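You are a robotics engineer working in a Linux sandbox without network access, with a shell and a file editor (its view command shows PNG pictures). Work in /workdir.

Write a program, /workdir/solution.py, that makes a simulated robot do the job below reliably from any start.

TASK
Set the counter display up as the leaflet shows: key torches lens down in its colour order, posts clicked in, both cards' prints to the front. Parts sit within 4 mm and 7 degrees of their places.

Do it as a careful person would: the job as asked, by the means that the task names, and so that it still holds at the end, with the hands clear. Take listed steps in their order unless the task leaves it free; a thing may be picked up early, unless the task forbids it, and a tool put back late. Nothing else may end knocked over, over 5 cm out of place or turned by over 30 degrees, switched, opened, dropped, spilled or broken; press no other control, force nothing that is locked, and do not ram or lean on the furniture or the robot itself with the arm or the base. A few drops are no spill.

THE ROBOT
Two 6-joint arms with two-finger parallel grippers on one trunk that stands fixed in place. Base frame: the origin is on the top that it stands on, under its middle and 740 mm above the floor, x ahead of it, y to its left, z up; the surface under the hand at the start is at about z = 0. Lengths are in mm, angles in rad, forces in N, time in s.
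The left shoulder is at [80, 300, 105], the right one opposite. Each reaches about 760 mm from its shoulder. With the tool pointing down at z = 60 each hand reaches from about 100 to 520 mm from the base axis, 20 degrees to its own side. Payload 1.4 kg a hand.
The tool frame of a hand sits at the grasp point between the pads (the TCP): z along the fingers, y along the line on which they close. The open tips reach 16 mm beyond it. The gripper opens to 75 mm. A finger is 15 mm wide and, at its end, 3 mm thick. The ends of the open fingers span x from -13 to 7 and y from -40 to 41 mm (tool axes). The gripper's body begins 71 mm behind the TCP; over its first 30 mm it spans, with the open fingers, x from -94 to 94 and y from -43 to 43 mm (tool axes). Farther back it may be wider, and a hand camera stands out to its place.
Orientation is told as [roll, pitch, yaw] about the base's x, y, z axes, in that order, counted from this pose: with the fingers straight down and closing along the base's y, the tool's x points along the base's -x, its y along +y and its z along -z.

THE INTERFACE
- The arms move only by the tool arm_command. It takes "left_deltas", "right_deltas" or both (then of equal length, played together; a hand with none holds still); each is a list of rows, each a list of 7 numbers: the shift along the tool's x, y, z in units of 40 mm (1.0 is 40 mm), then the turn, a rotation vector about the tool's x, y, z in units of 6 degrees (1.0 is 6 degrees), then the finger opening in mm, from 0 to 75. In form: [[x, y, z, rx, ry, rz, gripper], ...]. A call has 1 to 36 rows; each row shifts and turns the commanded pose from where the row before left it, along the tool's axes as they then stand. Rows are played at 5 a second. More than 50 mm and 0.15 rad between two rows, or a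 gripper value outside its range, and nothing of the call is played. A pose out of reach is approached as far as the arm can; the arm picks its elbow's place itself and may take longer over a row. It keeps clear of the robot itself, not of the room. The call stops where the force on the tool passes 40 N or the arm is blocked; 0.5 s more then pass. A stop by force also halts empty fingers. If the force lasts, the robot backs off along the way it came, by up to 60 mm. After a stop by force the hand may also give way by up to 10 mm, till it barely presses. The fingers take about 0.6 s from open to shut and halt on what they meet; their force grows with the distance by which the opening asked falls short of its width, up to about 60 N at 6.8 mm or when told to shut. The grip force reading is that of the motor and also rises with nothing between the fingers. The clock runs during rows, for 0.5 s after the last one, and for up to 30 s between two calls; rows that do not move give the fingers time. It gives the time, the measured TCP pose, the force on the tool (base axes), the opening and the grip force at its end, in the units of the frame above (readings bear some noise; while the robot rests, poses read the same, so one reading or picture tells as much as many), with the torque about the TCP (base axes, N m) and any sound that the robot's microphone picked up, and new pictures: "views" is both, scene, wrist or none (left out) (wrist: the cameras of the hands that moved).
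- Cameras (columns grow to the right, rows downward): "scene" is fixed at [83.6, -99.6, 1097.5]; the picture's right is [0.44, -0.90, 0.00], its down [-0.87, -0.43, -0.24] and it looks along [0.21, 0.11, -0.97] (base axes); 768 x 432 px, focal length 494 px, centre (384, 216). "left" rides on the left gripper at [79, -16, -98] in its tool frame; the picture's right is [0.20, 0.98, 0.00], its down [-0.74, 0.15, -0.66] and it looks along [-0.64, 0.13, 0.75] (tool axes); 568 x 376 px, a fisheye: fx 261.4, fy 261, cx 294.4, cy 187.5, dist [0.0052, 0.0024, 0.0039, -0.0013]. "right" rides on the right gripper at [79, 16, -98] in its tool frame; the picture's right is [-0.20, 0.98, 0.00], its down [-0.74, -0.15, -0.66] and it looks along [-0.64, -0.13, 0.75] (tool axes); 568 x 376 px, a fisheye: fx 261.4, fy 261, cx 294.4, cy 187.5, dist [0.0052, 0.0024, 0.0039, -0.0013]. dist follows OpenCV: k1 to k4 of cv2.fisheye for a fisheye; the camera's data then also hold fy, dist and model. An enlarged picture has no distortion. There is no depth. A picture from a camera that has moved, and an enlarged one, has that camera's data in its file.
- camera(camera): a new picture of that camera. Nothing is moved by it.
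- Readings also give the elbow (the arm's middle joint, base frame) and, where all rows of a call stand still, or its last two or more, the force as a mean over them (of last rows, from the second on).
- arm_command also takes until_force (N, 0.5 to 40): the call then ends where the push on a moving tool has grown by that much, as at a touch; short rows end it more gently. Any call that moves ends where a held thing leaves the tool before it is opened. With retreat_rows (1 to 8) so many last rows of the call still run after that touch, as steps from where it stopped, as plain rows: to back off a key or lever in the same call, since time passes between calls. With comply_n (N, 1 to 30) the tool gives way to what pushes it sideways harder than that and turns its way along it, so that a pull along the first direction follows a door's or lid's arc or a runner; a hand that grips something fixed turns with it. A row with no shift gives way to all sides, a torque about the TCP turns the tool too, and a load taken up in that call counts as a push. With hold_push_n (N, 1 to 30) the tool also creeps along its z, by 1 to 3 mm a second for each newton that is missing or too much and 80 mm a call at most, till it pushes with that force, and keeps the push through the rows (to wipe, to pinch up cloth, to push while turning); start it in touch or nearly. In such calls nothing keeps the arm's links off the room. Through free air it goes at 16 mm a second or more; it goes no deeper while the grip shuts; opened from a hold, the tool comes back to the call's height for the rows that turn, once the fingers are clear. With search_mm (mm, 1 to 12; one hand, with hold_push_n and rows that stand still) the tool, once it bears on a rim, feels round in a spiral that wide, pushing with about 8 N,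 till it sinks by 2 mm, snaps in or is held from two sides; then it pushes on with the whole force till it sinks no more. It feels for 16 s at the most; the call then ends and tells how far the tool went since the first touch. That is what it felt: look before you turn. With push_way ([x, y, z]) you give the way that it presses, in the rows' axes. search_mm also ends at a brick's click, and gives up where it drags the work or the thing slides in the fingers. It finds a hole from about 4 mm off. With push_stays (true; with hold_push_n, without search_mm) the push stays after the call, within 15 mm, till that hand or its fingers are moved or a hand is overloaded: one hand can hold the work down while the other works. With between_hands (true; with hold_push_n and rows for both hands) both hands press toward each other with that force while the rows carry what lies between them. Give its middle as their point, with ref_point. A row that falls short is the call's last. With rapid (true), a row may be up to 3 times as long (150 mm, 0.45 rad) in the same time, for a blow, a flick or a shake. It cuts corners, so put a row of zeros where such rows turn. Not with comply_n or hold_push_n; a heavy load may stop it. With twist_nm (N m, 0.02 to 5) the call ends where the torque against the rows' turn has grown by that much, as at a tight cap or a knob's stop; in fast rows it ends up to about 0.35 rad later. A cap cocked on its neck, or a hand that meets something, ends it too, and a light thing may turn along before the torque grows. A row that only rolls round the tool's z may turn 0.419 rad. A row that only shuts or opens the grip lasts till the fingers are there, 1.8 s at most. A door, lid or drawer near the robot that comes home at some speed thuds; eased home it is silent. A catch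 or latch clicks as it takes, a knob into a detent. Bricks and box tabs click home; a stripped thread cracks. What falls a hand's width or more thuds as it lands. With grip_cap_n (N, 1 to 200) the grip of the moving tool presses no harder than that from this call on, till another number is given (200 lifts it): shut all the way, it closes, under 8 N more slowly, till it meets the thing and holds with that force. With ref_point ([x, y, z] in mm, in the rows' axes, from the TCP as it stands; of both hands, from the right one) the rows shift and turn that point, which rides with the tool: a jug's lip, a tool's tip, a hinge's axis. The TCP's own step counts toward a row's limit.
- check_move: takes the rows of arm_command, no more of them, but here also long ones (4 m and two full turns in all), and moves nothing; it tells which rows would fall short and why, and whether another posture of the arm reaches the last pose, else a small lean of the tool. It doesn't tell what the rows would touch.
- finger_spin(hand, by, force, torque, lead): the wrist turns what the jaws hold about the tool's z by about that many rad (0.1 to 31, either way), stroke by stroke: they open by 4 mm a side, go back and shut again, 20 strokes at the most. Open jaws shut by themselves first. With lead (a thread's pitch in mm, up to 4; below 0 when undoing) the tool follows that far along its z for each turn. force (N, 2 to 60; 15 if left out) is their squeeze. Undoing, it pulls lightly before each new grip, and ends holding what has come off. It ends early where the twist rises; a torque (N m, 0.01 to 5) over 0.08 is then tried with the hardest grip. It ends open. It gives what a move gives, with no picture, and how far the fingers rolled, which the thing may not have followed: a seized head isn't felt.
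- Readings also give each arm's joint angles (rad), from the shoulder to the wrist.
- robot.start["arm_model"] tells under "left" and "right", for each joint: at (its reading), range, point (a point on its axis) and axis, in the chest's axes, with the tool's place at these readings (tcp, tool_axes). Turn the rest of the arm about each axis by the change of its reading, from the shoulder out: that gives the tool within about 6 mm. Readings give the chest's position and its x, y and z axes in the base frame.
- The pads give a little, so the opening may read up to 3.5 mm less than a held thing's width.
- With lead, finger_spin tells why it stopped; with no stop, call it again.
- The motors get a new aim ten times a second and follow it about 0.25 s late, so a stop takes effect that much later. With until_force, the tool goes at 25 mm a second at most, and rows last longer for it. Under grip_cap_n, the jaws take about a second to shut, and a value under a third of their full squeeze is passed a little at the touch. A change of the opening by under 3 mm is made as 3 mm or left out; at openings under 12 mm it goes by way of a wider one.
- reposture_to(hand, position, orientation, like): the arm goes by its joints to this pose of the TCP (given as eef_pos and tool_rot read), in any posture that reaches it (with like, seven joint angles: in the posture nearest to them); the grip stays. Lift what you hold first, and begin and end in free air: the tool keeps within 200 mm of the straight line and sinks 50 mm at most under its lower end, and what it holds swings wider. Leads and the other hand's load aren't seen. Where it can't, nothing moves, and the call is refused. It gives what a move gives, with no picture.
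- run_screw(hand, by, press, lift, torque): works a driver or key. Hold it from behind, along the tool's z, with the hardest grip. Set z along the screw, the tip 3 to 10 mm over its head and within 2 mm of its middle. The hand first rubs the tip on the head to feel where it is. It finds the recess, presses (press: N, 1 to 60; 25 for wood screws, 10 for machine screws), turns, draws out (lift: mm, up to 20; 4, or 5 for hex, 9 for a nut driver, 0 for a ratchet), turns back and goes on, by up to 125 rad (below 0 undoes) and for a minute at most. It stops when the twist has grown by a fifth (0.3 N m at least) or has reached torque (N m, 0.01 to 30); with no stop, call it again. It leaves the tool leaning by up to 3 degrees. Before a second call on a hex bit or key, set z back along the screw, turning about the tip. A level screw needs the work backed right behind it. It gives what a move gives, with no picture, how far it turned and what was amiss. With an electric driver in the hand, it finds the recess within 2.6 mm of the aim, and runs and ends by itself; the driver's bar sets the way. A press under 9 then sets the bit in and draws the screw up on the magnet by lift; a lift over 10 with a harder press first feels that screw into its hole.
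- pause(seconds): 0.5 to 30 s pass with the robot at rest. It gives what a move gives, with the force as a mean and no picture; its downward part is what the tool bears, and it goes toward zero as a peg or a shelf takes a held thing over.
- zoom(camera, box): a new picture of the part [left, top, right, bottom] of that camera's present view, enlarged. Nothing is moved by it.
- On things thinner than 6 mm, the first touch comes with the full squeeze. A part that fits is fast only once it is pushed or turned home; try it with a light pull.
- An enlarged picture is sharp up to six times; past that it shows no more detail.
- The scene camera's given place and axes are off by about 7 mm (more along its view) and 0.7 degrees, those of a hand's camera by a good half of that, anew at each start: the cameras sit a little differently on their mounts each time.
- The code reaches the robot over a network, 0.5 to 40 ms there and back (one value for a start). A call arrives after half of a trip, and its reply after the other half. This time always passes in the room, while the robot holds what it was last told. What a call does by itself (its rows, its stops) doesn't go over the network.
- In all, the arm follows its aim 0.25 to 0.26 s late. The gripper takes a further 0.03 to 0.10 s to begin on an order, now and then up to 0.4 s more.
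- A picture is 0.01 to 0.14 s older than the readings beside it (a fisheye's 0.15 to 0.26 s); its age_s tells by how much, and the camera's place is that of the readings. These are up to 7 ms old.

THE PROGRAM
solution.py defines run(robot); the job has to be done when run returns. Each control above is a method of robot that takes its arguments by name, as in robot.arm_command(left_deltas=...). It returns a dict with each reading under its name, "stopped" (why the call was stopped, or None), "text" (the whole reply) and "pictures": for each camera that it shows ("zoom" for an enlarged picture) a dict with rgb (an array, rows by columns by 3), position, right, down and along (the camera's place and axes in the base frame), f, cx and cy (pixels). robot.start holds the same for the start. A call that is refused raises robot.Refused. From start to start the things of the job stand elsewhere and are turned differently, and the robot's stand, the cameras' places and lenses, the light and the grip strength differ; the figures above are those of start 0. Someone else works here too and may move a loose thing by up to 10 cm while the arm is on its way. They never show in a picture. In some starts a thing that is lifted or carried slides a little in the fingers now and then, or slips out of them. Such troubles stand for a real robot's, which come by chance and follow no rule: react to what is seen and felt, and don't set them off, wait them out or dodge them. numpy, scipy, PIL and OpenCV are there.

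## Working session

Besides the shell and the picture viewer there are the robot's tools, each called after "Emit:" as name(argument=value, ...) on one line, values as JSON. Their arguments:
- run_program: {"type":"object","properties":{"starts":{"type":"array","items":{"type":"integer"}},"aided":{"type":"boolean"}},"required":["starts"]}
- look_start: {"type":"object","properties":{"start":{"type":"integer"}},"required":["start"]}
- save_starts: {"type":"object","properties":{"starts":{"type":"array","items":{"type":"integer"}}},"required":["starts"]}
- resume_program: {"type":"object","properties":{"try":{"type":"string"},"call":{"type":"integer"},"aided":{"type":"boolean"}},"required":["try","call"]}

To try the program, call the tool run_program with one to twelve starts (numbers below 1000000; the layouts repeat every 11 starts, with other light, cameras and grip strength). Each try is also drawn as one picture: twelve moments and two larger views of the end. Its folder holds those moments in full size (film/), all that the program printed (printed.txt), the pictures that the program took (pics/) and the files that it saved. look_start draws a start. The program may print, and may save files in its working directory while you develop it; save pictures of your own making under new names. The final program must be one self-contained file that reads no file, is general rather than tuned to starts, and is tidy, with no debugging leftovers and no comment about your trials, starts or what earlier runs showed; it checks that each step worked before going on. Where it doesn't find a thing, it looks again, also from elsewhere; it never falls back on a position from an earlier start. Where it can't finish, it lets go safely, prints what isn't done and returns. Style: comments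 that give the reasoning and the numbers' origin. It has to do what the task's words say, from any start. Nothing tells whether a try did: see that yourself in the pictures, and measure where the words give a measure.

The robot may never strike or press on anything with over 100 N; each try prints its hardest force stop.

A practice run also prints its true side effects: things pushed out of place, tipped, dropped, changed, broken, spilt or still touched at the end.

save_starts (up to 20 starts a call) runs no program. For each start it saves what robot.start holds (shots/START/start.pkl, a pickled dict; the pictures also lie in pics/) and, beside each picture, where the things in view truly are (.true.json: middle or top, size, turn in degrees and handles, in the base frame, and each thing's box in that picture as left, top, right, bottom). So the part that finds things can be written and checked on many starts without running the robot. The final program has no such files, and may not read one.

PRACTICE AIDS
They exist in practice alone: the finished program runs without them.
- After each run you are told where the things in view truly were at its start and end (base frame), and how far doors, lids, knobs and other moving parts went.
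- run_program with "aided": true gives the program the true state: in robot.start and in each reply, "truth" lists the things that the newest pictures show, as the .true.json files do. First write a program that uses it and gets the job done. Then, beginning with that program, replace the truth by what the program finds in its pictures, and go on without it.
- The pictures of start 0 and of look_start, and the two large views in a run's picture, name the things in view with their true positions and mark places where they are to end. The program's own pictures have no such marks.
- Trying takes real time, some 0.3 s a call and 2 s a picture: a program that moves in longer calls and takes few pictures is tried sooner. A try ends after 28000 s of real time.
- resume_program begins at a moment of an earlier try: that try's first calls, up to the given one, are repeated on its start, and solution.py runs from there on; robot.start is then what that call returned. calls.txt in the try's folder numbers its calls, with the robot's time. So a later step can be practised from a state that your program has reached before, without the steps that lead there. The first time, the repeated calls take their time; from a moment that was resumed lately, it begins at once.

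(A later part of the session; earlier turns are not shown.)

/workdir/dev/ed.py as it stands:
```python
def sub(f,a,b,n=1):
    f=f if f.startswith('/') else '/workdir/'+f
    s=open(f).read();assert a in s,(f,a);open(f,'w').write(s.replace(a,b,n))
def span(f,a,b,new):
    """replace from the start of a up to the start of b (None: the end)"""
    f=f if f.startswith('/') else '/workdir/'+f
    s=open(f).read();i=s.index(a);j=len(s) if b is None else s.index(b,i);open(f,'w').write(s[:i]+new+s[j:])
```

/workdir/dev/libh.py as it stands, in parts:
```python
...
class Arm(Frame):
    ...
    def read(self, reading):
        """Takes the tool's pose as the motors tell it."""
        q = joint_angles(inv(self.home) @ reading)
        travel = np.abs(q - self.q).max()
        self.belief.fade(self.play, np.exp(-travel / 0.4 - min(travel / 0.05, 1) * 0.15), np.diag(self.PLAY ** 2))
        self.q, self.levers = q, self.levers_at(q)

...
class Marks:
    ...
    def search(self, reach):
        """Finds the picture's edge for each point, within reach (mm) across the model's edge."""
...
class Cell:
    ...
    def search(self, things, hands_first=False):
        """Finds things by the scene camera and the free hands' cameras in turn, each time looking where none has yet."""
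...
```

```bash
cd /workdir; ls; wc -l src/*.py; cat dev/hooks.py | head -150
```

```text
dev
keep
log.txt
look
old
pics
runs
shots
solution.py
src
src_w6
src_w7
start0
tmp
    12 src/_head.py
   184 src/a_geom.py
   105 src/b_belief.py
   203 src/c_arm.py
   274 src/d_parts.py
   303 src/e_fit.py
   223 src/f_find.py
   256 src/g_hand.py
   319 src/h_cell.py
   184 src/i_plan.py
   405 src/j_skill.py
   219 src/k_job.py
  2687 total
"""dev-only instrumentation, appended to the sources in practice runs"""
import builtins,pickle,time,sys,os,traceback
import warnings;warnings.filterwarnings('ignore',message='Gimbal')
np.set_printoptions(precision=2,suppress=True,linewidth=220)
LIMIT=3000
class Dev:
    n=0;calls=0;t=0;log=None;t0=time.time();truth=None;view=None;cell=None
def note(*a):
    if Dev.log is None: Dev.log=open('log.txt','w')
    Dev.log.write('[%d c%d %.0fs] '%(Dev.n,Dev.calls,time.time()-Dev.t0)+' '.join(str(v) for v in a)+'\n');Dev.log.flush()
def brief(T): return '(%.0f %.0f %.0f | %s)'%(*T[:3,3],' '.join('%.0f'%v for v in Rotation.from_matrix(T[:3,:3]).as_euler('xyz',degrees=True)))
class Wrapped:
    def __init__(s,robot): s.r=robot;s.start=robot.start;s.Refused=robot.Refused;Dev.truth=robot.start.get('truth');RESUME or pickle.dump(robot.start,open('start.pkl','wb'))
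    def __getattr__(s,name):
        def f(**k):
            if time.time()-Dev.t0>LIMIT: raise SystemError('too long')
            Dev.calls+=1;r=getattr(s.r,name)(**k);Dev.truth=r.get('truth') or Dev.truth
            if name=='zoom': Dev.picture=r['pictures']['zoom'];Dev.cam=k['camera']
            else:
                Dev.reply={a:b for a,b in r.items() if a not in('pictures','truth')}
                extra=[l for l in r['text'].split('\n') if not l.startswith(('time','left_','right_','chest','left joints','right joints'))]
                if extra or r['stopped']: note('  >>',name,r['stopped'],extra)
            return r
        return f
def overlay(view,marks,x=None):
    b=view.camera.belief;x0=b.x
    if x is not None: b.x=x
    im=getattr(view,'im',None)
    if im is None: im=np.clip(view.rgb[:,:,::-1]*1.15,0,255).astype(np.uint8)
    for m in marks:
        for p,o in zip(m.projection()[0],m.agreement()): cv2.circle(im,tuple(np.round(p*16).astype(int).clip(-99999,99999)),14,(0,255,0) if o else (0,0,255),-1,cv2.LINE_AA,4)
    b.x=x0;view.im=im;return im
_vi=View.__init__
def _view_init(s,*a):
    _vi(s,*a);Dev.n+=1;s.n=Dev.n;Dev.view=s
View.__init__=_view_init
def snapshot(name=None):
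    c=Dev.cell;os.makedirs('snap',exist_ok=True)
    d=dict(x=c.belief.x,P=c.belief.P.astype(np.float64),picture={k:v for k,v in Dev.picture.items() if k!='rgb'},png=cv2.imencode('.png',Dev.picture['rgb'])[1],cam=Dev.cam,truth=Dev.truth,
      things=[(t.name,t.found,t.home,t.slack,None if t.parent is None else (t.parent.side if isinstance(t.parent,Arm) else c.things.index(t.parent))) for t in c.things],
      hands={k:(h.q,h.levers,h.opening,h.camera.home,h.aim,None if h.held is None else c.things.index(h.held)) for k,h in c.hands.items()},scene=c.scene_camera.home,wall=c.side_wall,far_left=c.far_left,tints=c.tints)
    pickle.dump(d,open('snap/%s.pkl'%(name or '%03d'%Dev.n),'wb'))
_cv=Cell.view
def _cell_view(s,*a,**k):
    v=_cv(s,*a,**k);Dev.cell=s;snapshot();return v
Cell.view=_cell_view
_seek=Fit.seek
def _fit_seek(s,*a,**k):
    r=_seek(s,*a,**k)
    if not getattr(Dev,'quiet',False):
        os.makedirs('look',exist_ok=True);im=overlay(s.view,s.marks,s.x);cv2.imwrite('look/%03d.jpg'%s.view.n,im)
        b=s.belief;before=[inv(s.view.camera.pose)@t.pose for t in s.things];x0=b.x;b.x=s.x;after=[inv(s.view.camera.pose)@t.pose for t in s.things];b.x=x0
        note('  fit',Dev.cam,getattr(s.things[0],'name','finger')+'+'*(len(s.things)-1),'match %.2f surprise %.0f n %d'%(s.match,s.surprise,sum(map(len,s.marks))),'moved',' '.join('%.1f/%.1f'%(apart(p,q)[0],apart(p,q)[1]/DEG) for p,q in zip(before[:1],after)))
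    return r
Fit.seek=_fit_seek
_rec=recognise
def recognise(view,groups,spot,wary):
    Dev.quiet=True
    try: doubt=_rec(view,groups,spot,wary)
    finally: Dev.quiet=False
    group=([g for g in groups if g[0].found]+groups)[0];r=group[0].found
    f=Fit(view,group,view.camera.belief.P);f.refine(f.start,(.8,));os.makedirs('look',exist_ok=True);cv2.imwrite('look/%03d.jpg'%view.n,overlay(view,f.marks,f.x))
    note('  rec',Dev.cam,group[0].name,spot.round(),r,'match %.2f colour %.2f'%(f.match,colour_match(f)) if r else '',brief(group[0].pose) if r else 'doubt' if doubt else '');return doubt
TRUE={'base':'display base','post':'display post','cap':'post cap'}
def versus(t):
    n='key torch' if 'torch' in t.name else TRUE.get(t.name,t.name);c=[x for x in Dev.truth or [] if x['name']==n]
    if not c: return ''
    x=min(c,key=lambda x:norm(x['centre']-t.centre));y=np.arctan2(t.pose[1,0],t.pose[0,0])/DEG
    return 'vs truth %s'%(t.centre-x['centre']).round(1)+('' if 'torch' in n else ' yaw %.1f tilt %s'%((y-x['yaw']+180)%360-180,x['tilt']))

def _named():
    G=globals();N={}
    for k,v in G.items():
        if isinstance(v,type) and v.__module__==Belief.__module__: N['class',k]=v
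    for v in list(G.values())+list(TORCHES.values()):
        if isinstance(v,Kind): N['kind',v.name]=v;N['shape',v.name]=v.shape
    return N
def save(name=None):
    c=Dev.cell;os.makedirs('state',exist_ok=True);ids={id(v):k for k,v in _named().items()};ids[id(c.robot)]=('robot',)
    class P(pickle.Pickler):
        def persistent_id(s,o): return ids.get(id(o))
    with open('state/%s.pkl'%(name or Dev.calls),'wb') as f: P(f).dump((c,Dev.n,Dev.calls,Dev.truth))
def restore(robot,path):
    N=_named();N['robot',]=robot
    class U(pickle.Unpickler):
        def persistent_load(s,k): return N[tuple(k)]
    c,Dev.n,Dev.calls,Dev.truth=U(open(path,'rb')).load();Dev.cell=c;return c

_pr=Hand.press
def _press(s,posture,point,force):
    r=_pr(s,posture,point,force);note('    press',force,'F',Dev.reply[s.side+'_contact_force'],'moved',(s.pose[:3,3]-s.frames_at(posture)[6][:3,3]).round(1),'open',s.opening);return r
Hand.press=_press

def traced(cls,names):
    for name in names:
        def wrap(f,name=name):
            def g(s,*a,**k):
                def show(v): return v.side if isinstance(v,Arm) else v.name if isinstance(v,Thing) else ''
                note('>',name,*filter(None,map(show,(s,)+a)))
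                try: r=f(s,*a,**k)
                except Trouble as e: note('<',name,'TROUBLE',e);raise
                if name in('lower',): note('<',name,r)
                return r
            return g
        setattr(cls,name,wrap(getattr(cls,name)))
traced(Worker,['take','grip','set_in','hand_over','lay_down','move','clear_away','lower','let_go','second_eye','press_home','press_anew']);traced(Hand,['park'])
_ns=Plan.next_step
def _next(s,seat,*a,**k):
    r=_ns(s,seat,*a,**k);note('PLAN',s.thing.name,r[0].side,r[1],'cost %.1f'%s.cost,'at',brief(s.thing.pose),brief(r[2][0]) if r[1]=='take' else '');return r
Plan.next_step=_next
_gl=Hand.glide
def _glide(s,pose,*a,**k):
    r=_gl(s,pose,*a,**k);d=to_vector(inv(pose)@s.pose);note('    glide',s.side,brief(pose),'miss',(s.pose[:3,3]-pose[:3,3]).round(1),'%.1f'%(norm(d[3:])/DEG),'F',r[s.side+'_contact_force'],'open',s.opening);return r
Hand.glide=_glide
_br=Worker.bring
def _bring(s,thing,seat):
    _br(s,thing,seat);d,a=seat.miss(thing);note('DONE',thing.name,'miss %.1f %.1f'%(d,a/DEG),versus(thing))
Worker.bring=_bring
for _n in('take','set_in','hand_over','lay_down'):
    def _w(f):
        def g(s,*a,**k):
            r=f(s,*a,**k);save();note('STATE',Dev.calls);return r
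        return g
    setattr(Worker,_n,_w(getattr(Worker,_n)))

_fo=Cell.follow
def _follow(s,view,things,*a):
    r=_fo(s,view,things,*a)
    if not r: note('  UNSEEN',things[0].name)
    return r
Cell.follow=_follow

def print(*a,**k):
    if a and str(a[0]).endswith('trying again'): note('SAY',*a)
    else: builtins.print(*a,**k)
```

```bash
cd /workdir; cat dev/sum.py; cat tmp/lg.sh; cat dev/mk.py dev/mkd.py dev/build.py; cat dev/x_all.py
```

```text
"""python3 dev/sum.py RUN [STARTS...]: what went amiss in each try"""
import sys,glob,re,os
run=sys.argv[1];want=sys.argv[2:]
for d in sorted(glob.glob('/workdir/runs/%s_start*'%run),key=lambda d:int(d.split('start')[-1])):
    k=d.split('start')[-1]
    if want and k not in want: continue
    if not os.path.exists(d+'/log.txt'): print(k,'no log');continue
    L=open(d+'/log.txt').read().split('\n')
    plans=[l for l in L if ' PLAN ' in l]
    steps={s:sum(' %s cost'%s in l for l in plans) for s in('take','set in','hand over','lay down')}
    print('== start',k,'layout',int(k)%11,[l for l in L if l.startswith('[')][-1].split(']')[0]+']',steps,'unseen',sum('UNSEEN' in l for l in L),'clear',sum('> clear_away' in l for l in L))
    for l in L:
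        if 'SAY' in l or 'lower False' in l or '> lose' in l or 'Traceback' in l or ('>>' in l and 'click' not in l and 'snap' not in l) or re.search(r'< (survey|read_leaflet|complete|return_rack|place_base)',l): print('   ',l[:190])
#!/bin/bash
# usage: lg.sh RUN_startK from to [grep -v pattern]
awk -F'[][]' -v a=$2 -v b=$3 '{split($2,v," "); if (v[1]>=a && v[1]<=b) print}' /workdir/runs/$1/log.txt | grep -v "${4:-glide}" | cut -c1-${5:-180}
"""python3 dev/mk.py STAGES [RESUME]: writes solution.py = sources + hooks + dev/x_all.py"""
import sys;sys.path.insert(0,'/workdir/dev')
from build import source
s=source();open('/workdir/dev/lib.py','w').write(s)
h=open('/workdir/dev/hooks.py').read()
open('/workdir/dev/libh.py','w').write(s+'\n\n'+h)
a=sys.argv[1:]
head='STAGES=list(%s)\nRESUME=%r\n'%(a[0] if a else 'range(16)','/workdir/runs/%s/state/%s.pkl'%(a[1],a[2]) if len(a)>1 else None)
open('/workdir/solution.py','w').write(s+'\n\n'+h+'\n\n'+head+open('/workdir/dev/x_all.py').read())
"""python3 dev/mkd.py STAGES DROPS CHANCE: the practice build with injected drops"""
import sys,subprocess
subprocess.run(['python3','/workdir/dev/mk.py',sys.argv[1]])
open('/workdir/solution.py','a').write('\nDROPS=%r\nCHANCE=%s\n'%(sys.argv[2].split(','),sys.argv[3])+open('/workdir/dev/x_drop.py').read())
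import glob,sys
def source(skip=()):
    parts=[open(f).read() for f in sorted(glob.glob('/workdir/src/*.py')) if f.split('/')[-1][0] not in skip]
    return parts[0]+'\n\n'.join(parts[1:])
if __name__=='__main__':
    open(sys.argv[1] if len(sys.argv)>1 else '/workdir/dev/lib.py','w').write(source())
_run=run
_init=Job.__init__
def _job_init(s,r): _init(s,r);Dev.cell=s
Job.__init__=_job_init
traced(Job,['survey','read_leaflet','place_base','complete','draw_rack_near','return_rack','withdraw']);traced(Worker,['look_over','put_all_down']);traced(Cell,['lose'])
def dump():
    for t in Dev.cell.things: note(t.name,t.known,brief(t.pose),versus(t))
_pb=Job.place_base
def _place_base(s):
    note(s.order);dump();save();note('STATE',Dev.calls);_pb(s);save();note('STATE',Dev.calls)
Job.place_base=_place_base
def run(robot):
    w=Wrapped(robot)
    try:
        if RESUME:
            c=restore(w,RESUME)
            if not any(t.seat and t.parent is not c.rack for t in c.things) and not any(h.held for h in c.hands.values()): c.place_base()
            for k in STAGES: c.fill(*c.places[k])
            if STAGES[-1]==15: c.complete(c.places);c.return_rack();c.withdraw();print(c.undone(c.places))
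        else: _run(w)
    except Exception: note(traceback.format_exc());print('exception')
    finally:
        dump();save('end')
        c=Dev.cell
        print('real %.0f s;'%(time.time()-Dev.t0),'misses',' '.join('%.1f/%.0f'%(s.miss(p)[0],s.miss(p)[1]/DEG) for s,ps in c.places for p in ps if p.seat is s))
```

```bash
cd /workdir; python3 - <<'E'
import sys;sys.path.insert(0,'dev')
from ed import sub
s=open('dev/hooks.py').read()
s=s.replace("'left joints','right joints'))]","'left joints','right joints')) and 'stops so far' not in l]")
open('dev/hooks.py','w').write(s)
s=open('dev/sum.py').read()
s=s.replace("    for l in L:\n","    for l in L:\n        if 'stops so far' in l and re.search(r'arm_command None \\[.[^,]*stops so far',l): continue\n")
open('dev/sum.py','w').write(s)
E
grep -m3 "stops so far" runs/038_start148/log.txt | cut -c1-300; cat src/j_skill.py
```

```text
[235 c391 1154s]   >> arm_command stopped in row 1 (left hand): the force on the tool passed its limit at 40 N (the readings are from after the stop); the commanded pose is now the measured one ['stops so far: 1, the hardest at 40 N', 'stopped in row 1 (left hand): the force on the tool passed its l
[235 c392 1155s]   >> arm_command None ['stops so far: 1, the hardest at 40 N']
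[235 c393 1155s]   >> arm_command None ['stops so far: 1, the hardest at 40 N']
# ----------------------------------------------------------------------------
# Taking, handing over and setting in
# ----------------------------------------------------------------------------
class Worker(Cell):
    def confirm(self, hand, thing):
        """Looks whether a thing, and what it stands on, is still where the plan has it."""
        loose, before = thing.stack[0], thing.pose
        if self.in_sight(hand, loose) > 0.15:
            group = [member for member in self.group(loose) if not member.shape.smooth or member is loose]
            view = self.close_view(hand, group, 20)
            # If one of the parts on it is amiss, it still shows by itself.
            if not (self.follow(view, group) or len(group) > 1 and self.follow(view, [loose])):
                if loose.parent is None:
                    self.lose(loose)
                raise Trouble(f"the {loose.name} is not where it was")
        distance, angle = apart(before, thing.pose)
        if distance > 15 or angle > 12 * DEG:
            raise Trouble(f"the {loose.name} has moved")

    def look_over(self, things, least=0.0):
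        """Looks from ever new places till each thing is made out where it should be, three times at the most.
        One that was twice in sight and never made out counts as lost. Returns those that were made out."""
        looks, made_out, used = dict.fromkeys(things, 0), set(), []

        def favour(along):
            # The display's rows and the cards show best from the front or the back.
            frontal = np.abs(along @ things[0].stack[0].pose[:3, 1]) if things[0].seat else 0.5
            return (0.5 + frontal) * np.min([np.ones(len(along))] + [norm(along - way, axis=1) for way in used], 0)

        for _ in range(8):
            pending = [thing for thing in looks if looks[thing] < 3]
            if not pending:
                break
            points = np.array([(*thing.centre[:2], apply(thing.pose, thing.shape.box)[:, 2].max()) for thing in pending])
            hand = self.move_to_see([hand for hand in self.hands.values() if hand.held is None], points, np.ones(len(points)), (170, 380), favour)
            used.append(hand.camera.pose[:3, 2])
            if things[0].seat:
                self.confirm(hand, things[0].stack[0])
            for thing in pending:
                # A card that is seen edge on tells nothing, nor does a part that is far off.
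                sides, sight = np.ptp(thing.shape.box, axis=0), hand.camera.pose[:3, 3] - thing.centre
                breadth = np.abs(unit(sight) @ thing.pose[:3, :3]) @ (sides.min() / sides)
                if self.in_sight(hand, thing) > 0.35 and breadth > 0.25 and norm(sight) < 520:
                    looks[thing] += 1
                    if self.follow(self.close_view(hand, [thing]), [thing], least):
                        made_out.add(thing)
                        looks[thing] += 3 * (thing.seat is None or all(np.less(thing.seat.miss(thing), (3, 5 * DEG))))
        missing = [thing for thing in things if looks[thing] > 1 and thing not in made_out]
        for thing in missing:
            thing.fell |= thing.seat is not None
            self.lose(thing)
        if missing:
            raise Trouble("not seen in its place: " + ", ".join(thing.name for thing in missing))
        return made_out

    def find(self, things, failures):
        """Seeks those that are not known. What has fallen may lie in so many ways that it has to show in a second
        view too; if it does not, it is sought on round where it fell."""
        fallen = {thing: self.lost[thing] for thing in things if thing.fell and not thing.known}
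        self.search(things, hands_first=failures % 2 == 0 and failures > 0)
        for thing, zone in fallen.items():
            with contextlib.suppress(Trouble):
                if self.look_over([thing], BEYOND_CHANCE - 0.1 - 0.04 * failures):
                    continue
            thing.found, self.lost[thing] = False, zone
            raise Trouble(f"what was taken for the {thing.name} does not show in a second view")

    def look_in_hand(self, hand):
        return self.follow(self.close_view(hand, [hand.held]), [hand.held])

    def grip(self, hand, thing, grasp):
        """Comes to a grasp in stages, with a look at each, and shuts the fingers on the thing."""
        (tool, width, opening, _), seat = grasp, thing.seat
        q, obstacles = hand.posture(thing.pose @ tool)[None], Obstacles(self.fixed_blocks() + self.thing_blocks([thing]))
        opening = max((opening, released(width)), key=lambda opening: min(hand.clearance(q, obstacles, opening, True)[0], 3))
        way = hand.way_out(thing.pose @ tool, opening)
        hand.travel(hand.posture(moved(thing.pose @ tool, way)), opening)
        self.confirm(hand, thing)
        hand.settle(moved(thing.pose @ tool, 0.5 * way), 1.5)
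        view = self.close_view(hand, [thing])
        if not self.follow(view, thing.stack):
            self.confirm(hand, thing)
        if len(thing.stack) > 1:
            self.follow(view, [thing])
        edgewise = thing.kind in (HEADER, PRICE) and width > 10
        try:
            hand.settle(thing.pose @ tool, 0.8, tries=4)
            if edgewise:
                # A card's edges are thinner than the heights are known, so the fingertips go down on what it lies on.
                hand.glide(thing.pose @ shift(y=5 * np.sign(tool[1, 2]) - apply(tool, TIP * Z)[1]) @ tool, pace=3, free=False)
            slip = to_vector(inv(hand.pose) @ thing.pose @ tool)
            # A card is pinched only lightly from edge to edge, lest it buckle.
            hand.jaws(0, 18 if edgewise else thing.kind.squeeze)
            # The pads give, so the opening reads up to 3.5 mm under the width.
            if not max(width - 5, 0.6) < hand.opening < width + 2.5:
                raise Trouble(f"the fingers shut to {hand.opening:.0f} mm on the {thing.name}, not to {width:.0f} mm")
        except Trouble:
            # Fingers that stayed round the thing would take it along unawares.
            hand.jaws(opening)
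            hand.glide(moved(hand.pose, way))
            if self.other(hand).held is not thing:
                self.look_over([thing])
            raise
        self.origins.setdefault(thing, thing.pose)
        # The pads have centred the thing and turned it flat against them.
        thing.put(hand.pose @ from_vector(slip * (1, 0, 1, 0, 1, 0)) @ inv(tool), SLID / 3, SLID, hand, hand.pose)
        hand.held, hand.held_width, hand.failures, hand.seats = thing, hand.opening, 0, {seat} - {None}

    def take(self, hand, thing, grasp):
        rise = thing.seat.depth + 15 if thing.seat else 30
        self.grip(hand, thing, grasp)
        hand.glide(moved(hand.pose, rise * Z), pace=8)
        self.look_in_hand(hand)

    def let_go(self, hand):
        """Opens and draws back. The command is first set to where the hand is, so that it does not spring."""
        opening = released(hand.held_width + 1)
        hand.held = None
        hand.glide(hand.pose, free=False)
        hand.jaws(opening)
        hand.back_out()

    def hand_over(self, giver, pose, grasp):
        thing = giver.held
        giver.travel(giver.posture(pose @ inv(thing.local)))
        self.look_in_hand(giver)
        giver.settle(pose @ inv(thing.local), 2)
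        taker = self.other(giver)
        self.grip(taker, thing, grasp)
        self.let_go(giver)
        self.look_in_hand(taker)

    def second_eye(self, hand, points, final, rays):
        """Brings the other hand's camera to look across these rays of sight, along which depth is judged poorly.
        Failing that, the scene camera (None) may have a free view."""

        def favour(along):
            # A white part shows better against the table than against the wall.
            across = np.min([norm(np.cross(along, ray), axis=1) for ray in rays], 0)
            return (across - 0.3) * (1 - 0.6 * along[:, 2].clip(-0.4, 0))

        for distances in ((170, 340), (340, 560)):
            try:
                return [self.move_to_see([self.other(hand)], points, np.ones(len(points)), distances, favour, hand.blocks(final))]
            except NoWay:
                continue
        return [None] if self.in_sight(None, hand.held) > 0.5 else []

    def sight(self, eyes, thing, seat, points):
        """Pictures that show a thing and its seat together. For each in which the thing is made out, tells by
        how much it corrected the thing's place over the seat."""
        corrections = []
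        for eye in eyes:
            before = inv(seat.pose) @ thing.pose
            view = self.view(eye, np.vstack([points, apply(thing.pose, thing.shape.box)]))
            self.follow(view, seat.parent.stack + list(seat.guides))
            if self.follow(view, [thing]):
                corrections.append(apart(before, inv(seat.pose) @ thing.pose)[0])
        return corrections

    def lower(self, hand, seat, twin, eyes, points, offset):
        """Lines the held thing up over the seat's mouth and lowers it. Tells whether it went all the way down."""
        thing = hand.held

        def tool(height, aside=np.zeros(3)):
            return moved(seat.pose @ shift(*offset, height) @ twin @ inv(thing.local), aside)

        def left():
            return (inv(seat.pose) @ thing.pose)[2, 3]

        for look, (gap, near) in enumerate([(6, 1.2)] + 3 * [(3, 0.6)]):
            hand.settle(tool(seat.depth + gap), near, thing.local[:3, 3])
            corrections = self.sight(eyes, thing, seat, points)
            if not corrections:
                raise Trouble(f"the {thing.name} can't be made out in the hand")
            if look and max(corrections) < 3:
                break
        else:
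            raise Trouble(f"the pictures disagree on where the {thing.name} is")
        hand.settle(tool(seat.depth + 2), 0.5, thing.local[:3, 3])
        for height in np.arange(seat.depth - 6, 0, -15):
            hand.glide(tool(height), pace=5, free=False)
            if left() > height + 5:
                return False
        # The soft arm presses with some 0.4 N for each mm of overshoot; a small circle helps the chamfers.
        for over, radius in ((2, 0), (5, 0), (5, 1.5)):
            for angle in range(0, 361 if radius else 1, 90):
                hand.glide(tool(-over, radius * level(angle)), pace=5, free=False)
                if left() < seat.catch + 1.3:
                    return True
        # What has passed the mouth this far has met the bottom, and was believed a little too high.
        return left() < seat.catch + min(4, 0.3 * seat.depth)

    def set_in(self, hand, seat, twin):
        thing = hand.held
        hand.seats.add(seat)
        hovers = hand.posture(moved(seat.pose @ twin @ inv(thing.local), np.outer(seat.depth + np.array([40, 30, 20, 12]), Z)))
        hand.travel(hovers[np.minimum(leeway(hovers), 0.08).argmax()])
        self.confirm(hand, seat.parent)
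        self.look_in_hand(hand)
        (x, y, _), top = thing.shape.box[-1], seat.depth
        points = apply(seat.pose, box((-x - 12, x + 12), (-y - 12, y + 12), (top - 5, top + 15)))
        hand.settle(seat.pose @ shift(z=top + 10) @ twin @ inv(thing.local), 2, thing.local[:3, 3])
        mouth = apply(seat.pose, box((-x, 0, x), (-y, 0, y), (top + 2, top + 15)))
        rays, self.snapped = [unit(mouth.mean(0) - hand.camera.pose[:3, 3])], False
        hand.failures += 1  # till it lets go
        # The chamfers catch 2 mm. A miss is first looked at from elsewhere, then tried beside the place shown.
        for offset in [(0, 0), (0, 0)] + [(2.5, 0), (0, 2.5), (-2.5, 0), (0, -2.5)] * (hand.failures > 1):
            if not any(offset):
                eyes = self.second_eye(hand, mouth, hand.posture(seat.pose @ twin @ inv(thing.local)), rays) + [hand]
                rays.append(unit(mouth.mean(0) - self.other(hand).camera.pose[:3, 3]))
            went_in = False
            try:
                went_in = self.lower(hand, seat, twin, eyes, points, offset)
            finally:
                if not (went_in or hand.emptied()):
                    hand.glide(moved(hand.pose, (top + 8 - (inv(seat.pose) @ thing.pose)[2, 3]) * Z), pace=6, free=False)
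            if went_in:
                break
        else:
            raise Trouble(f"the {thing.name} does not go into its seat")
        self.release_in(hand, seat)
        if not self.sight(eyes, thing, seat, points):
            self.look_over([thing])

    def release_in(self, hand, seat):
        """Presses the held thing home if the seat has a catch, and leaves it there."""
        thing = hand.held
        if seat.catch:
            self.press_home(hand, seat)
        seat.receive(thing)
        self.let_go(hand)

    def press_home(self, hand, seat):
        """Presses ever harder till the catch is heard. Friction takes a fifth, so the last try is just under 40 N."""
        q, point = hand.q.copy(), hand.held.centre
        hand.jaws(0, 60)
        with contextlib.suppress(Trouble):
            # The robot keeps the arms apart by their commands, which lie far off while one presses.
            hand.make_room(np.array([hand.pressing(q, point, force) for force in (20, 30, 40)]), hand.opening)
        with contextlib.suppress(Trouble):
            for force in np.unique(np.minimum((16, 24, 32, 40, 46), hand.strength(q, point))):
                if not self.snapped:
                    hand.press(q, point, force)
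        seat.clicked = self.snapped
        with contextlib.suppress(Trouble):
            hand.press(q, point, 2)

    def press_anew(self, thing, whim):
        """Takes a part that has not clicked in by the grasp in which a hand presses hardest."""
        plan, seat = Plan(self, thing, whim), thing.seat
        costs = {hand: plan.picking(hand) + 3 * plan.weakness(hand, [thing.pose])[0] for hand in self.hands.values()}
        hand = min(costs, key=lambda hand: costs[hand].min())
        if np.isinf(costs[hand].min()):
            raise NoWay(f"no grasp reaches the {thing.name}")
        self.snapped = False
        self.grip(hand, thing, plan.grasps[costs[hand].argmin()])
        self.release_in(hand, seat)

    def lay_down(self, hand, pose):
        thing = hand.held
        hand.travel(hand.posture(moved(pose @ inv(thing.local), 35 * Z)))
        self.look_in_hand(hand)
        hand.settle(moved(pose @ inv(thing.local), 6 * Z), 1.5)
        self.put_down(hand, pose)

    def put_down(self, hand, pose):
        thing = hand.held
        hand.glide(moved(pose @ inv(thing.local), -2.5 * Z), pace=4, free=False)
        thing.put(on_table(*thing.pose[:2, 3], yaw_of(thing.pose @ inv(pose))) @ shift(*-pose[:2, 3]) @ pose, NUDGED, NUDGED)
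        self.let_go(hand)
        self.confirm(hand, thing)

    def fell_into(self, seat, thing):
        """Looks whether a thing that was lost over a seat sits in it."""
        if norm((thing.pose - seat.pose)[:2, 3]) < 60:
            seat.receive(thing)
            with contextlib.suppress(Trouble):
                return thing in self.look_over([thing]) and all(np.less(seat.miss(thing), (5, 12 * DEG)))
        return False

    def recover(self, trouble):
        """After a trouble: what a hand has lost is sought round that place, but first in a seat right under it."""
        print(f"{trouble}; trying again")
        for hand in self.hands.values():
            hand.doubt(self.belief.P, 0.0 if isinstance(trouble, NoWay) else 0.5)
            if hand.held is not None and hand.emptied():
                thing, hand.held = hand.held, None
                thing.fell = True
                if not any(self.fell_into(seat, thing) for seat in hand.seats):
                    self.lose(thing)

    def put_all_down(self):
        """Lays whatever a hand holds on the nearest free place."""
        for hand in self.hands.values():
            thing = hand.held
            if thing is None:
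                continue
            rest = max(thing.kind.rests, key=lambda rest: rest[2, :3] @ thing.pose[2, :3])
            x, y, yaw = self.random.normal(size=(3, 800)) * self.random.uniform(0, 1, 800) * [[150], [200], [1]]
            poses = on_table(thing.pose[0, 3] + x, thing.pose[1, 3] + y, yaw_of(thing.pose @ inv(rest)) + yaw) @ rest
            plan = Plan(self, thing)
            costs = plan.leaving(hand, poses)[:, -1] + shortfall(room(thing.kind, poses, plan.blocks), 3, 30) + np.hypot(x, y) / 50 + np.abs(yaw)
            if not np.isfinite(costs.min()):
                raise NoWay(f"no place to lay the {thing.name} down")
            self.lay_down(hand, poses[costs.argmin()])

    def start_afresh(self, thing):
        """A part that keeps failing may not lie in the hand as it is believed to: it is laid down and made out anew."""
        with contextlib.suppress(Trouble):
            self.put_all_down()
            thing.fell = True
            self.lose(thing)

    def bring(self, thing, seat):
        """Takes one planned step after another, till the thing is seen to sit in its seat."""
        troubles = 0
        for step_count in range(40):
            try:
                self.find(list(dict.fromkeys(part.stack[0] for part in (thing, seat.parent))), troubles)
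                # What has clicked in, or carries other parts, or is shut in by them, is not taken out again.
                bound = seat.clicked or any(len(self.group(part)) > 1 for part in (thing, *seat.guides))
                if seat.holds(thing, 3, 5) or (thing.seat is seat and bound):
                    return
                if thing.seat is seat and seat.catch:
                    self.press_anew(thing, 0.7 * step_count)
                    continue
                hand, step, *details = Plan(self, thing, 0.7 * troubles).next_step(seat)
                if step == "take":
                    self.take(hand, thing, *details)
                else:
                    {"set in": self.set_in, "hand over": self.hand_over, "lay down": self.lay_down}[step](hand, *details)
            except Trouble as trouble:
                troubles += 1
                self.recover(trouble)
                if troubles == 15:
                    break
                # A card is hard to get off the table again.
                if troubles % 5 == 0 and isinstance(thing.parent, Hand) and thing.kind not in (HEADER, PRICE):
                    self.start_afresh(thing)
        raise Trouble(f"the {thing.name} could not be brought to its place")

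    def level_way(self, hand, thing, tool, goal):
        """The height and poses by which a tray goes to a goal: it slides if it can, else it goes low over the parts."""
        obstacles = Obstacles(self.fixed_blocks() + self.thing_blocks([thing]), -np.inf)
        line = hand.frames_at(np.linspace(*hand.posture(np.array([thing.pose, goal]) @ tool), 25))[6] @ inv(tool)
        line = on_table(line[:, 0, 3], line[:, 1, 3], yaw_of(line))
        outward = np.sin(np.linspace(0, np.pi, 25))[:, None] * unit((line[:, :3, 3] - hand.local[:3, 3]) * (1, 1, 0))
        # The rack is held far from its centre of mass, so it can only slide. The way may bow round what is in it.
        for bow, height in itertools.product((0, -50, 50, -100), (0, 48, 72) if thing.kind is BASE else (0,)):
            way = moved(line, bow * outward)
            q = hand.posture(moved(way @ tool, height * Z))
            if leeway(q).min() > 0.02:
                gaps, ramp = hand.clearance(q, obstacles, 30, load=apply(inv(tool), thing.kind.points)), np.arange(25) / 2 - 1
                # Close to an end the way needs no more room than the end itself has.
                if (gaps > np.clip(np.minimum(gaps[0] + ramp, gaps[-1] + ramp[::-1]), 3 + height / 6, 8 + height / 6)).all():
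                    return height, way
        return None

    def best_move(self, thing, poses, costs, whim):
        """The cheapest move to one of these poses: (cost, hand, grasp, goal, level way or None)."""
        plan, best = Plan(self, thing, whim), (np.inf, None, None, None, None)
        poses, costs = poses[np.isfinite(costs)], costs[np.isfinite(costs)]
        for hand in self.hands.values():
            picking = plan.picking(hand)
            plan.costs[hand][np.isinf(picking)] = np.inf
            total, barred = picking + plan.leaving(hand, poses) + costs[:, None], np.zeros(len(picking))
            for _ in range(min(60, np.isfinite(total).sum())):
                # A grasp whose ways turn out to be barred gives place to the others.
                k, g = np.unravel_index((total + 0.2 * barred).argmin(), total.shape)
                cost, total[k, g] = total[k, g], np.inf
                if cost >= best[0]:
                    break
                if thing.kind not in (BASE, RACK):
                    best = (cost, hand, plan.grasps[g], poses[k], None)
                elif (way := self.level_way(hand, thing, plan.tools[g], poses[k])) and cost + way[0] / 50 < best[0]:
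                    best = (cost + way[0] / 50, hand, plan.grasps[g], poses[k], way)
                barred[g] += 1
        return best

    def move(self, thing, hand, grasp, goal, level_way):
        if hand is None:
            raise NoWay(f"no way to move the {thing.name}")
        if level_way is None:
            self.take(hand, thing, grasp)
            self.lay_down(hand, goal)
            return
        height, way = level_way
        self.other(hand).park()
        self.grip(hand, thing, grasp)
        if height:
            hand.settle(moved(way[0] @ inv(thing.local), height * Z), 3, tries=3)
            self.look_in_hand(hand)
        hand.trace(hand.posture(moved(way @ inv(thing.local), (height + 1) * Z)))
        hand.settle(moved(goal @ inv(thing.local), (height > 0) * 10 * Z), 4, tries=2)
        hand.droop[:] = 0
        self.put_down(hand, goal)

    def clear_away(self, thing, wanted, whim):
        """Lays a part elsewhere, turned much as it is, since the blocks in wanted need its place."""
        x, y, yaw = self.random.uniform((130, self.side_wall + 150, -0.6), (480, self.far_left - 100, 0.6), (1200, 3)).T
        poses = on_table(x, y, yaw) @ shift(*-thing.centre[:2]) @ thing.pose
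        costs = shortfall(room(thing.kind, poses, self.fixed_blocks() + self.thing_blocks([thing])), 20, 55)
        costs += shortfall(room(thing.kind, poses, wanted), 60, 110) + np.hypot(x - thing.centre[0], y - thing.centre[1]) / 150
        self.move(thing, *self.best_move(thing, poses, costs, whim)[1:])
```

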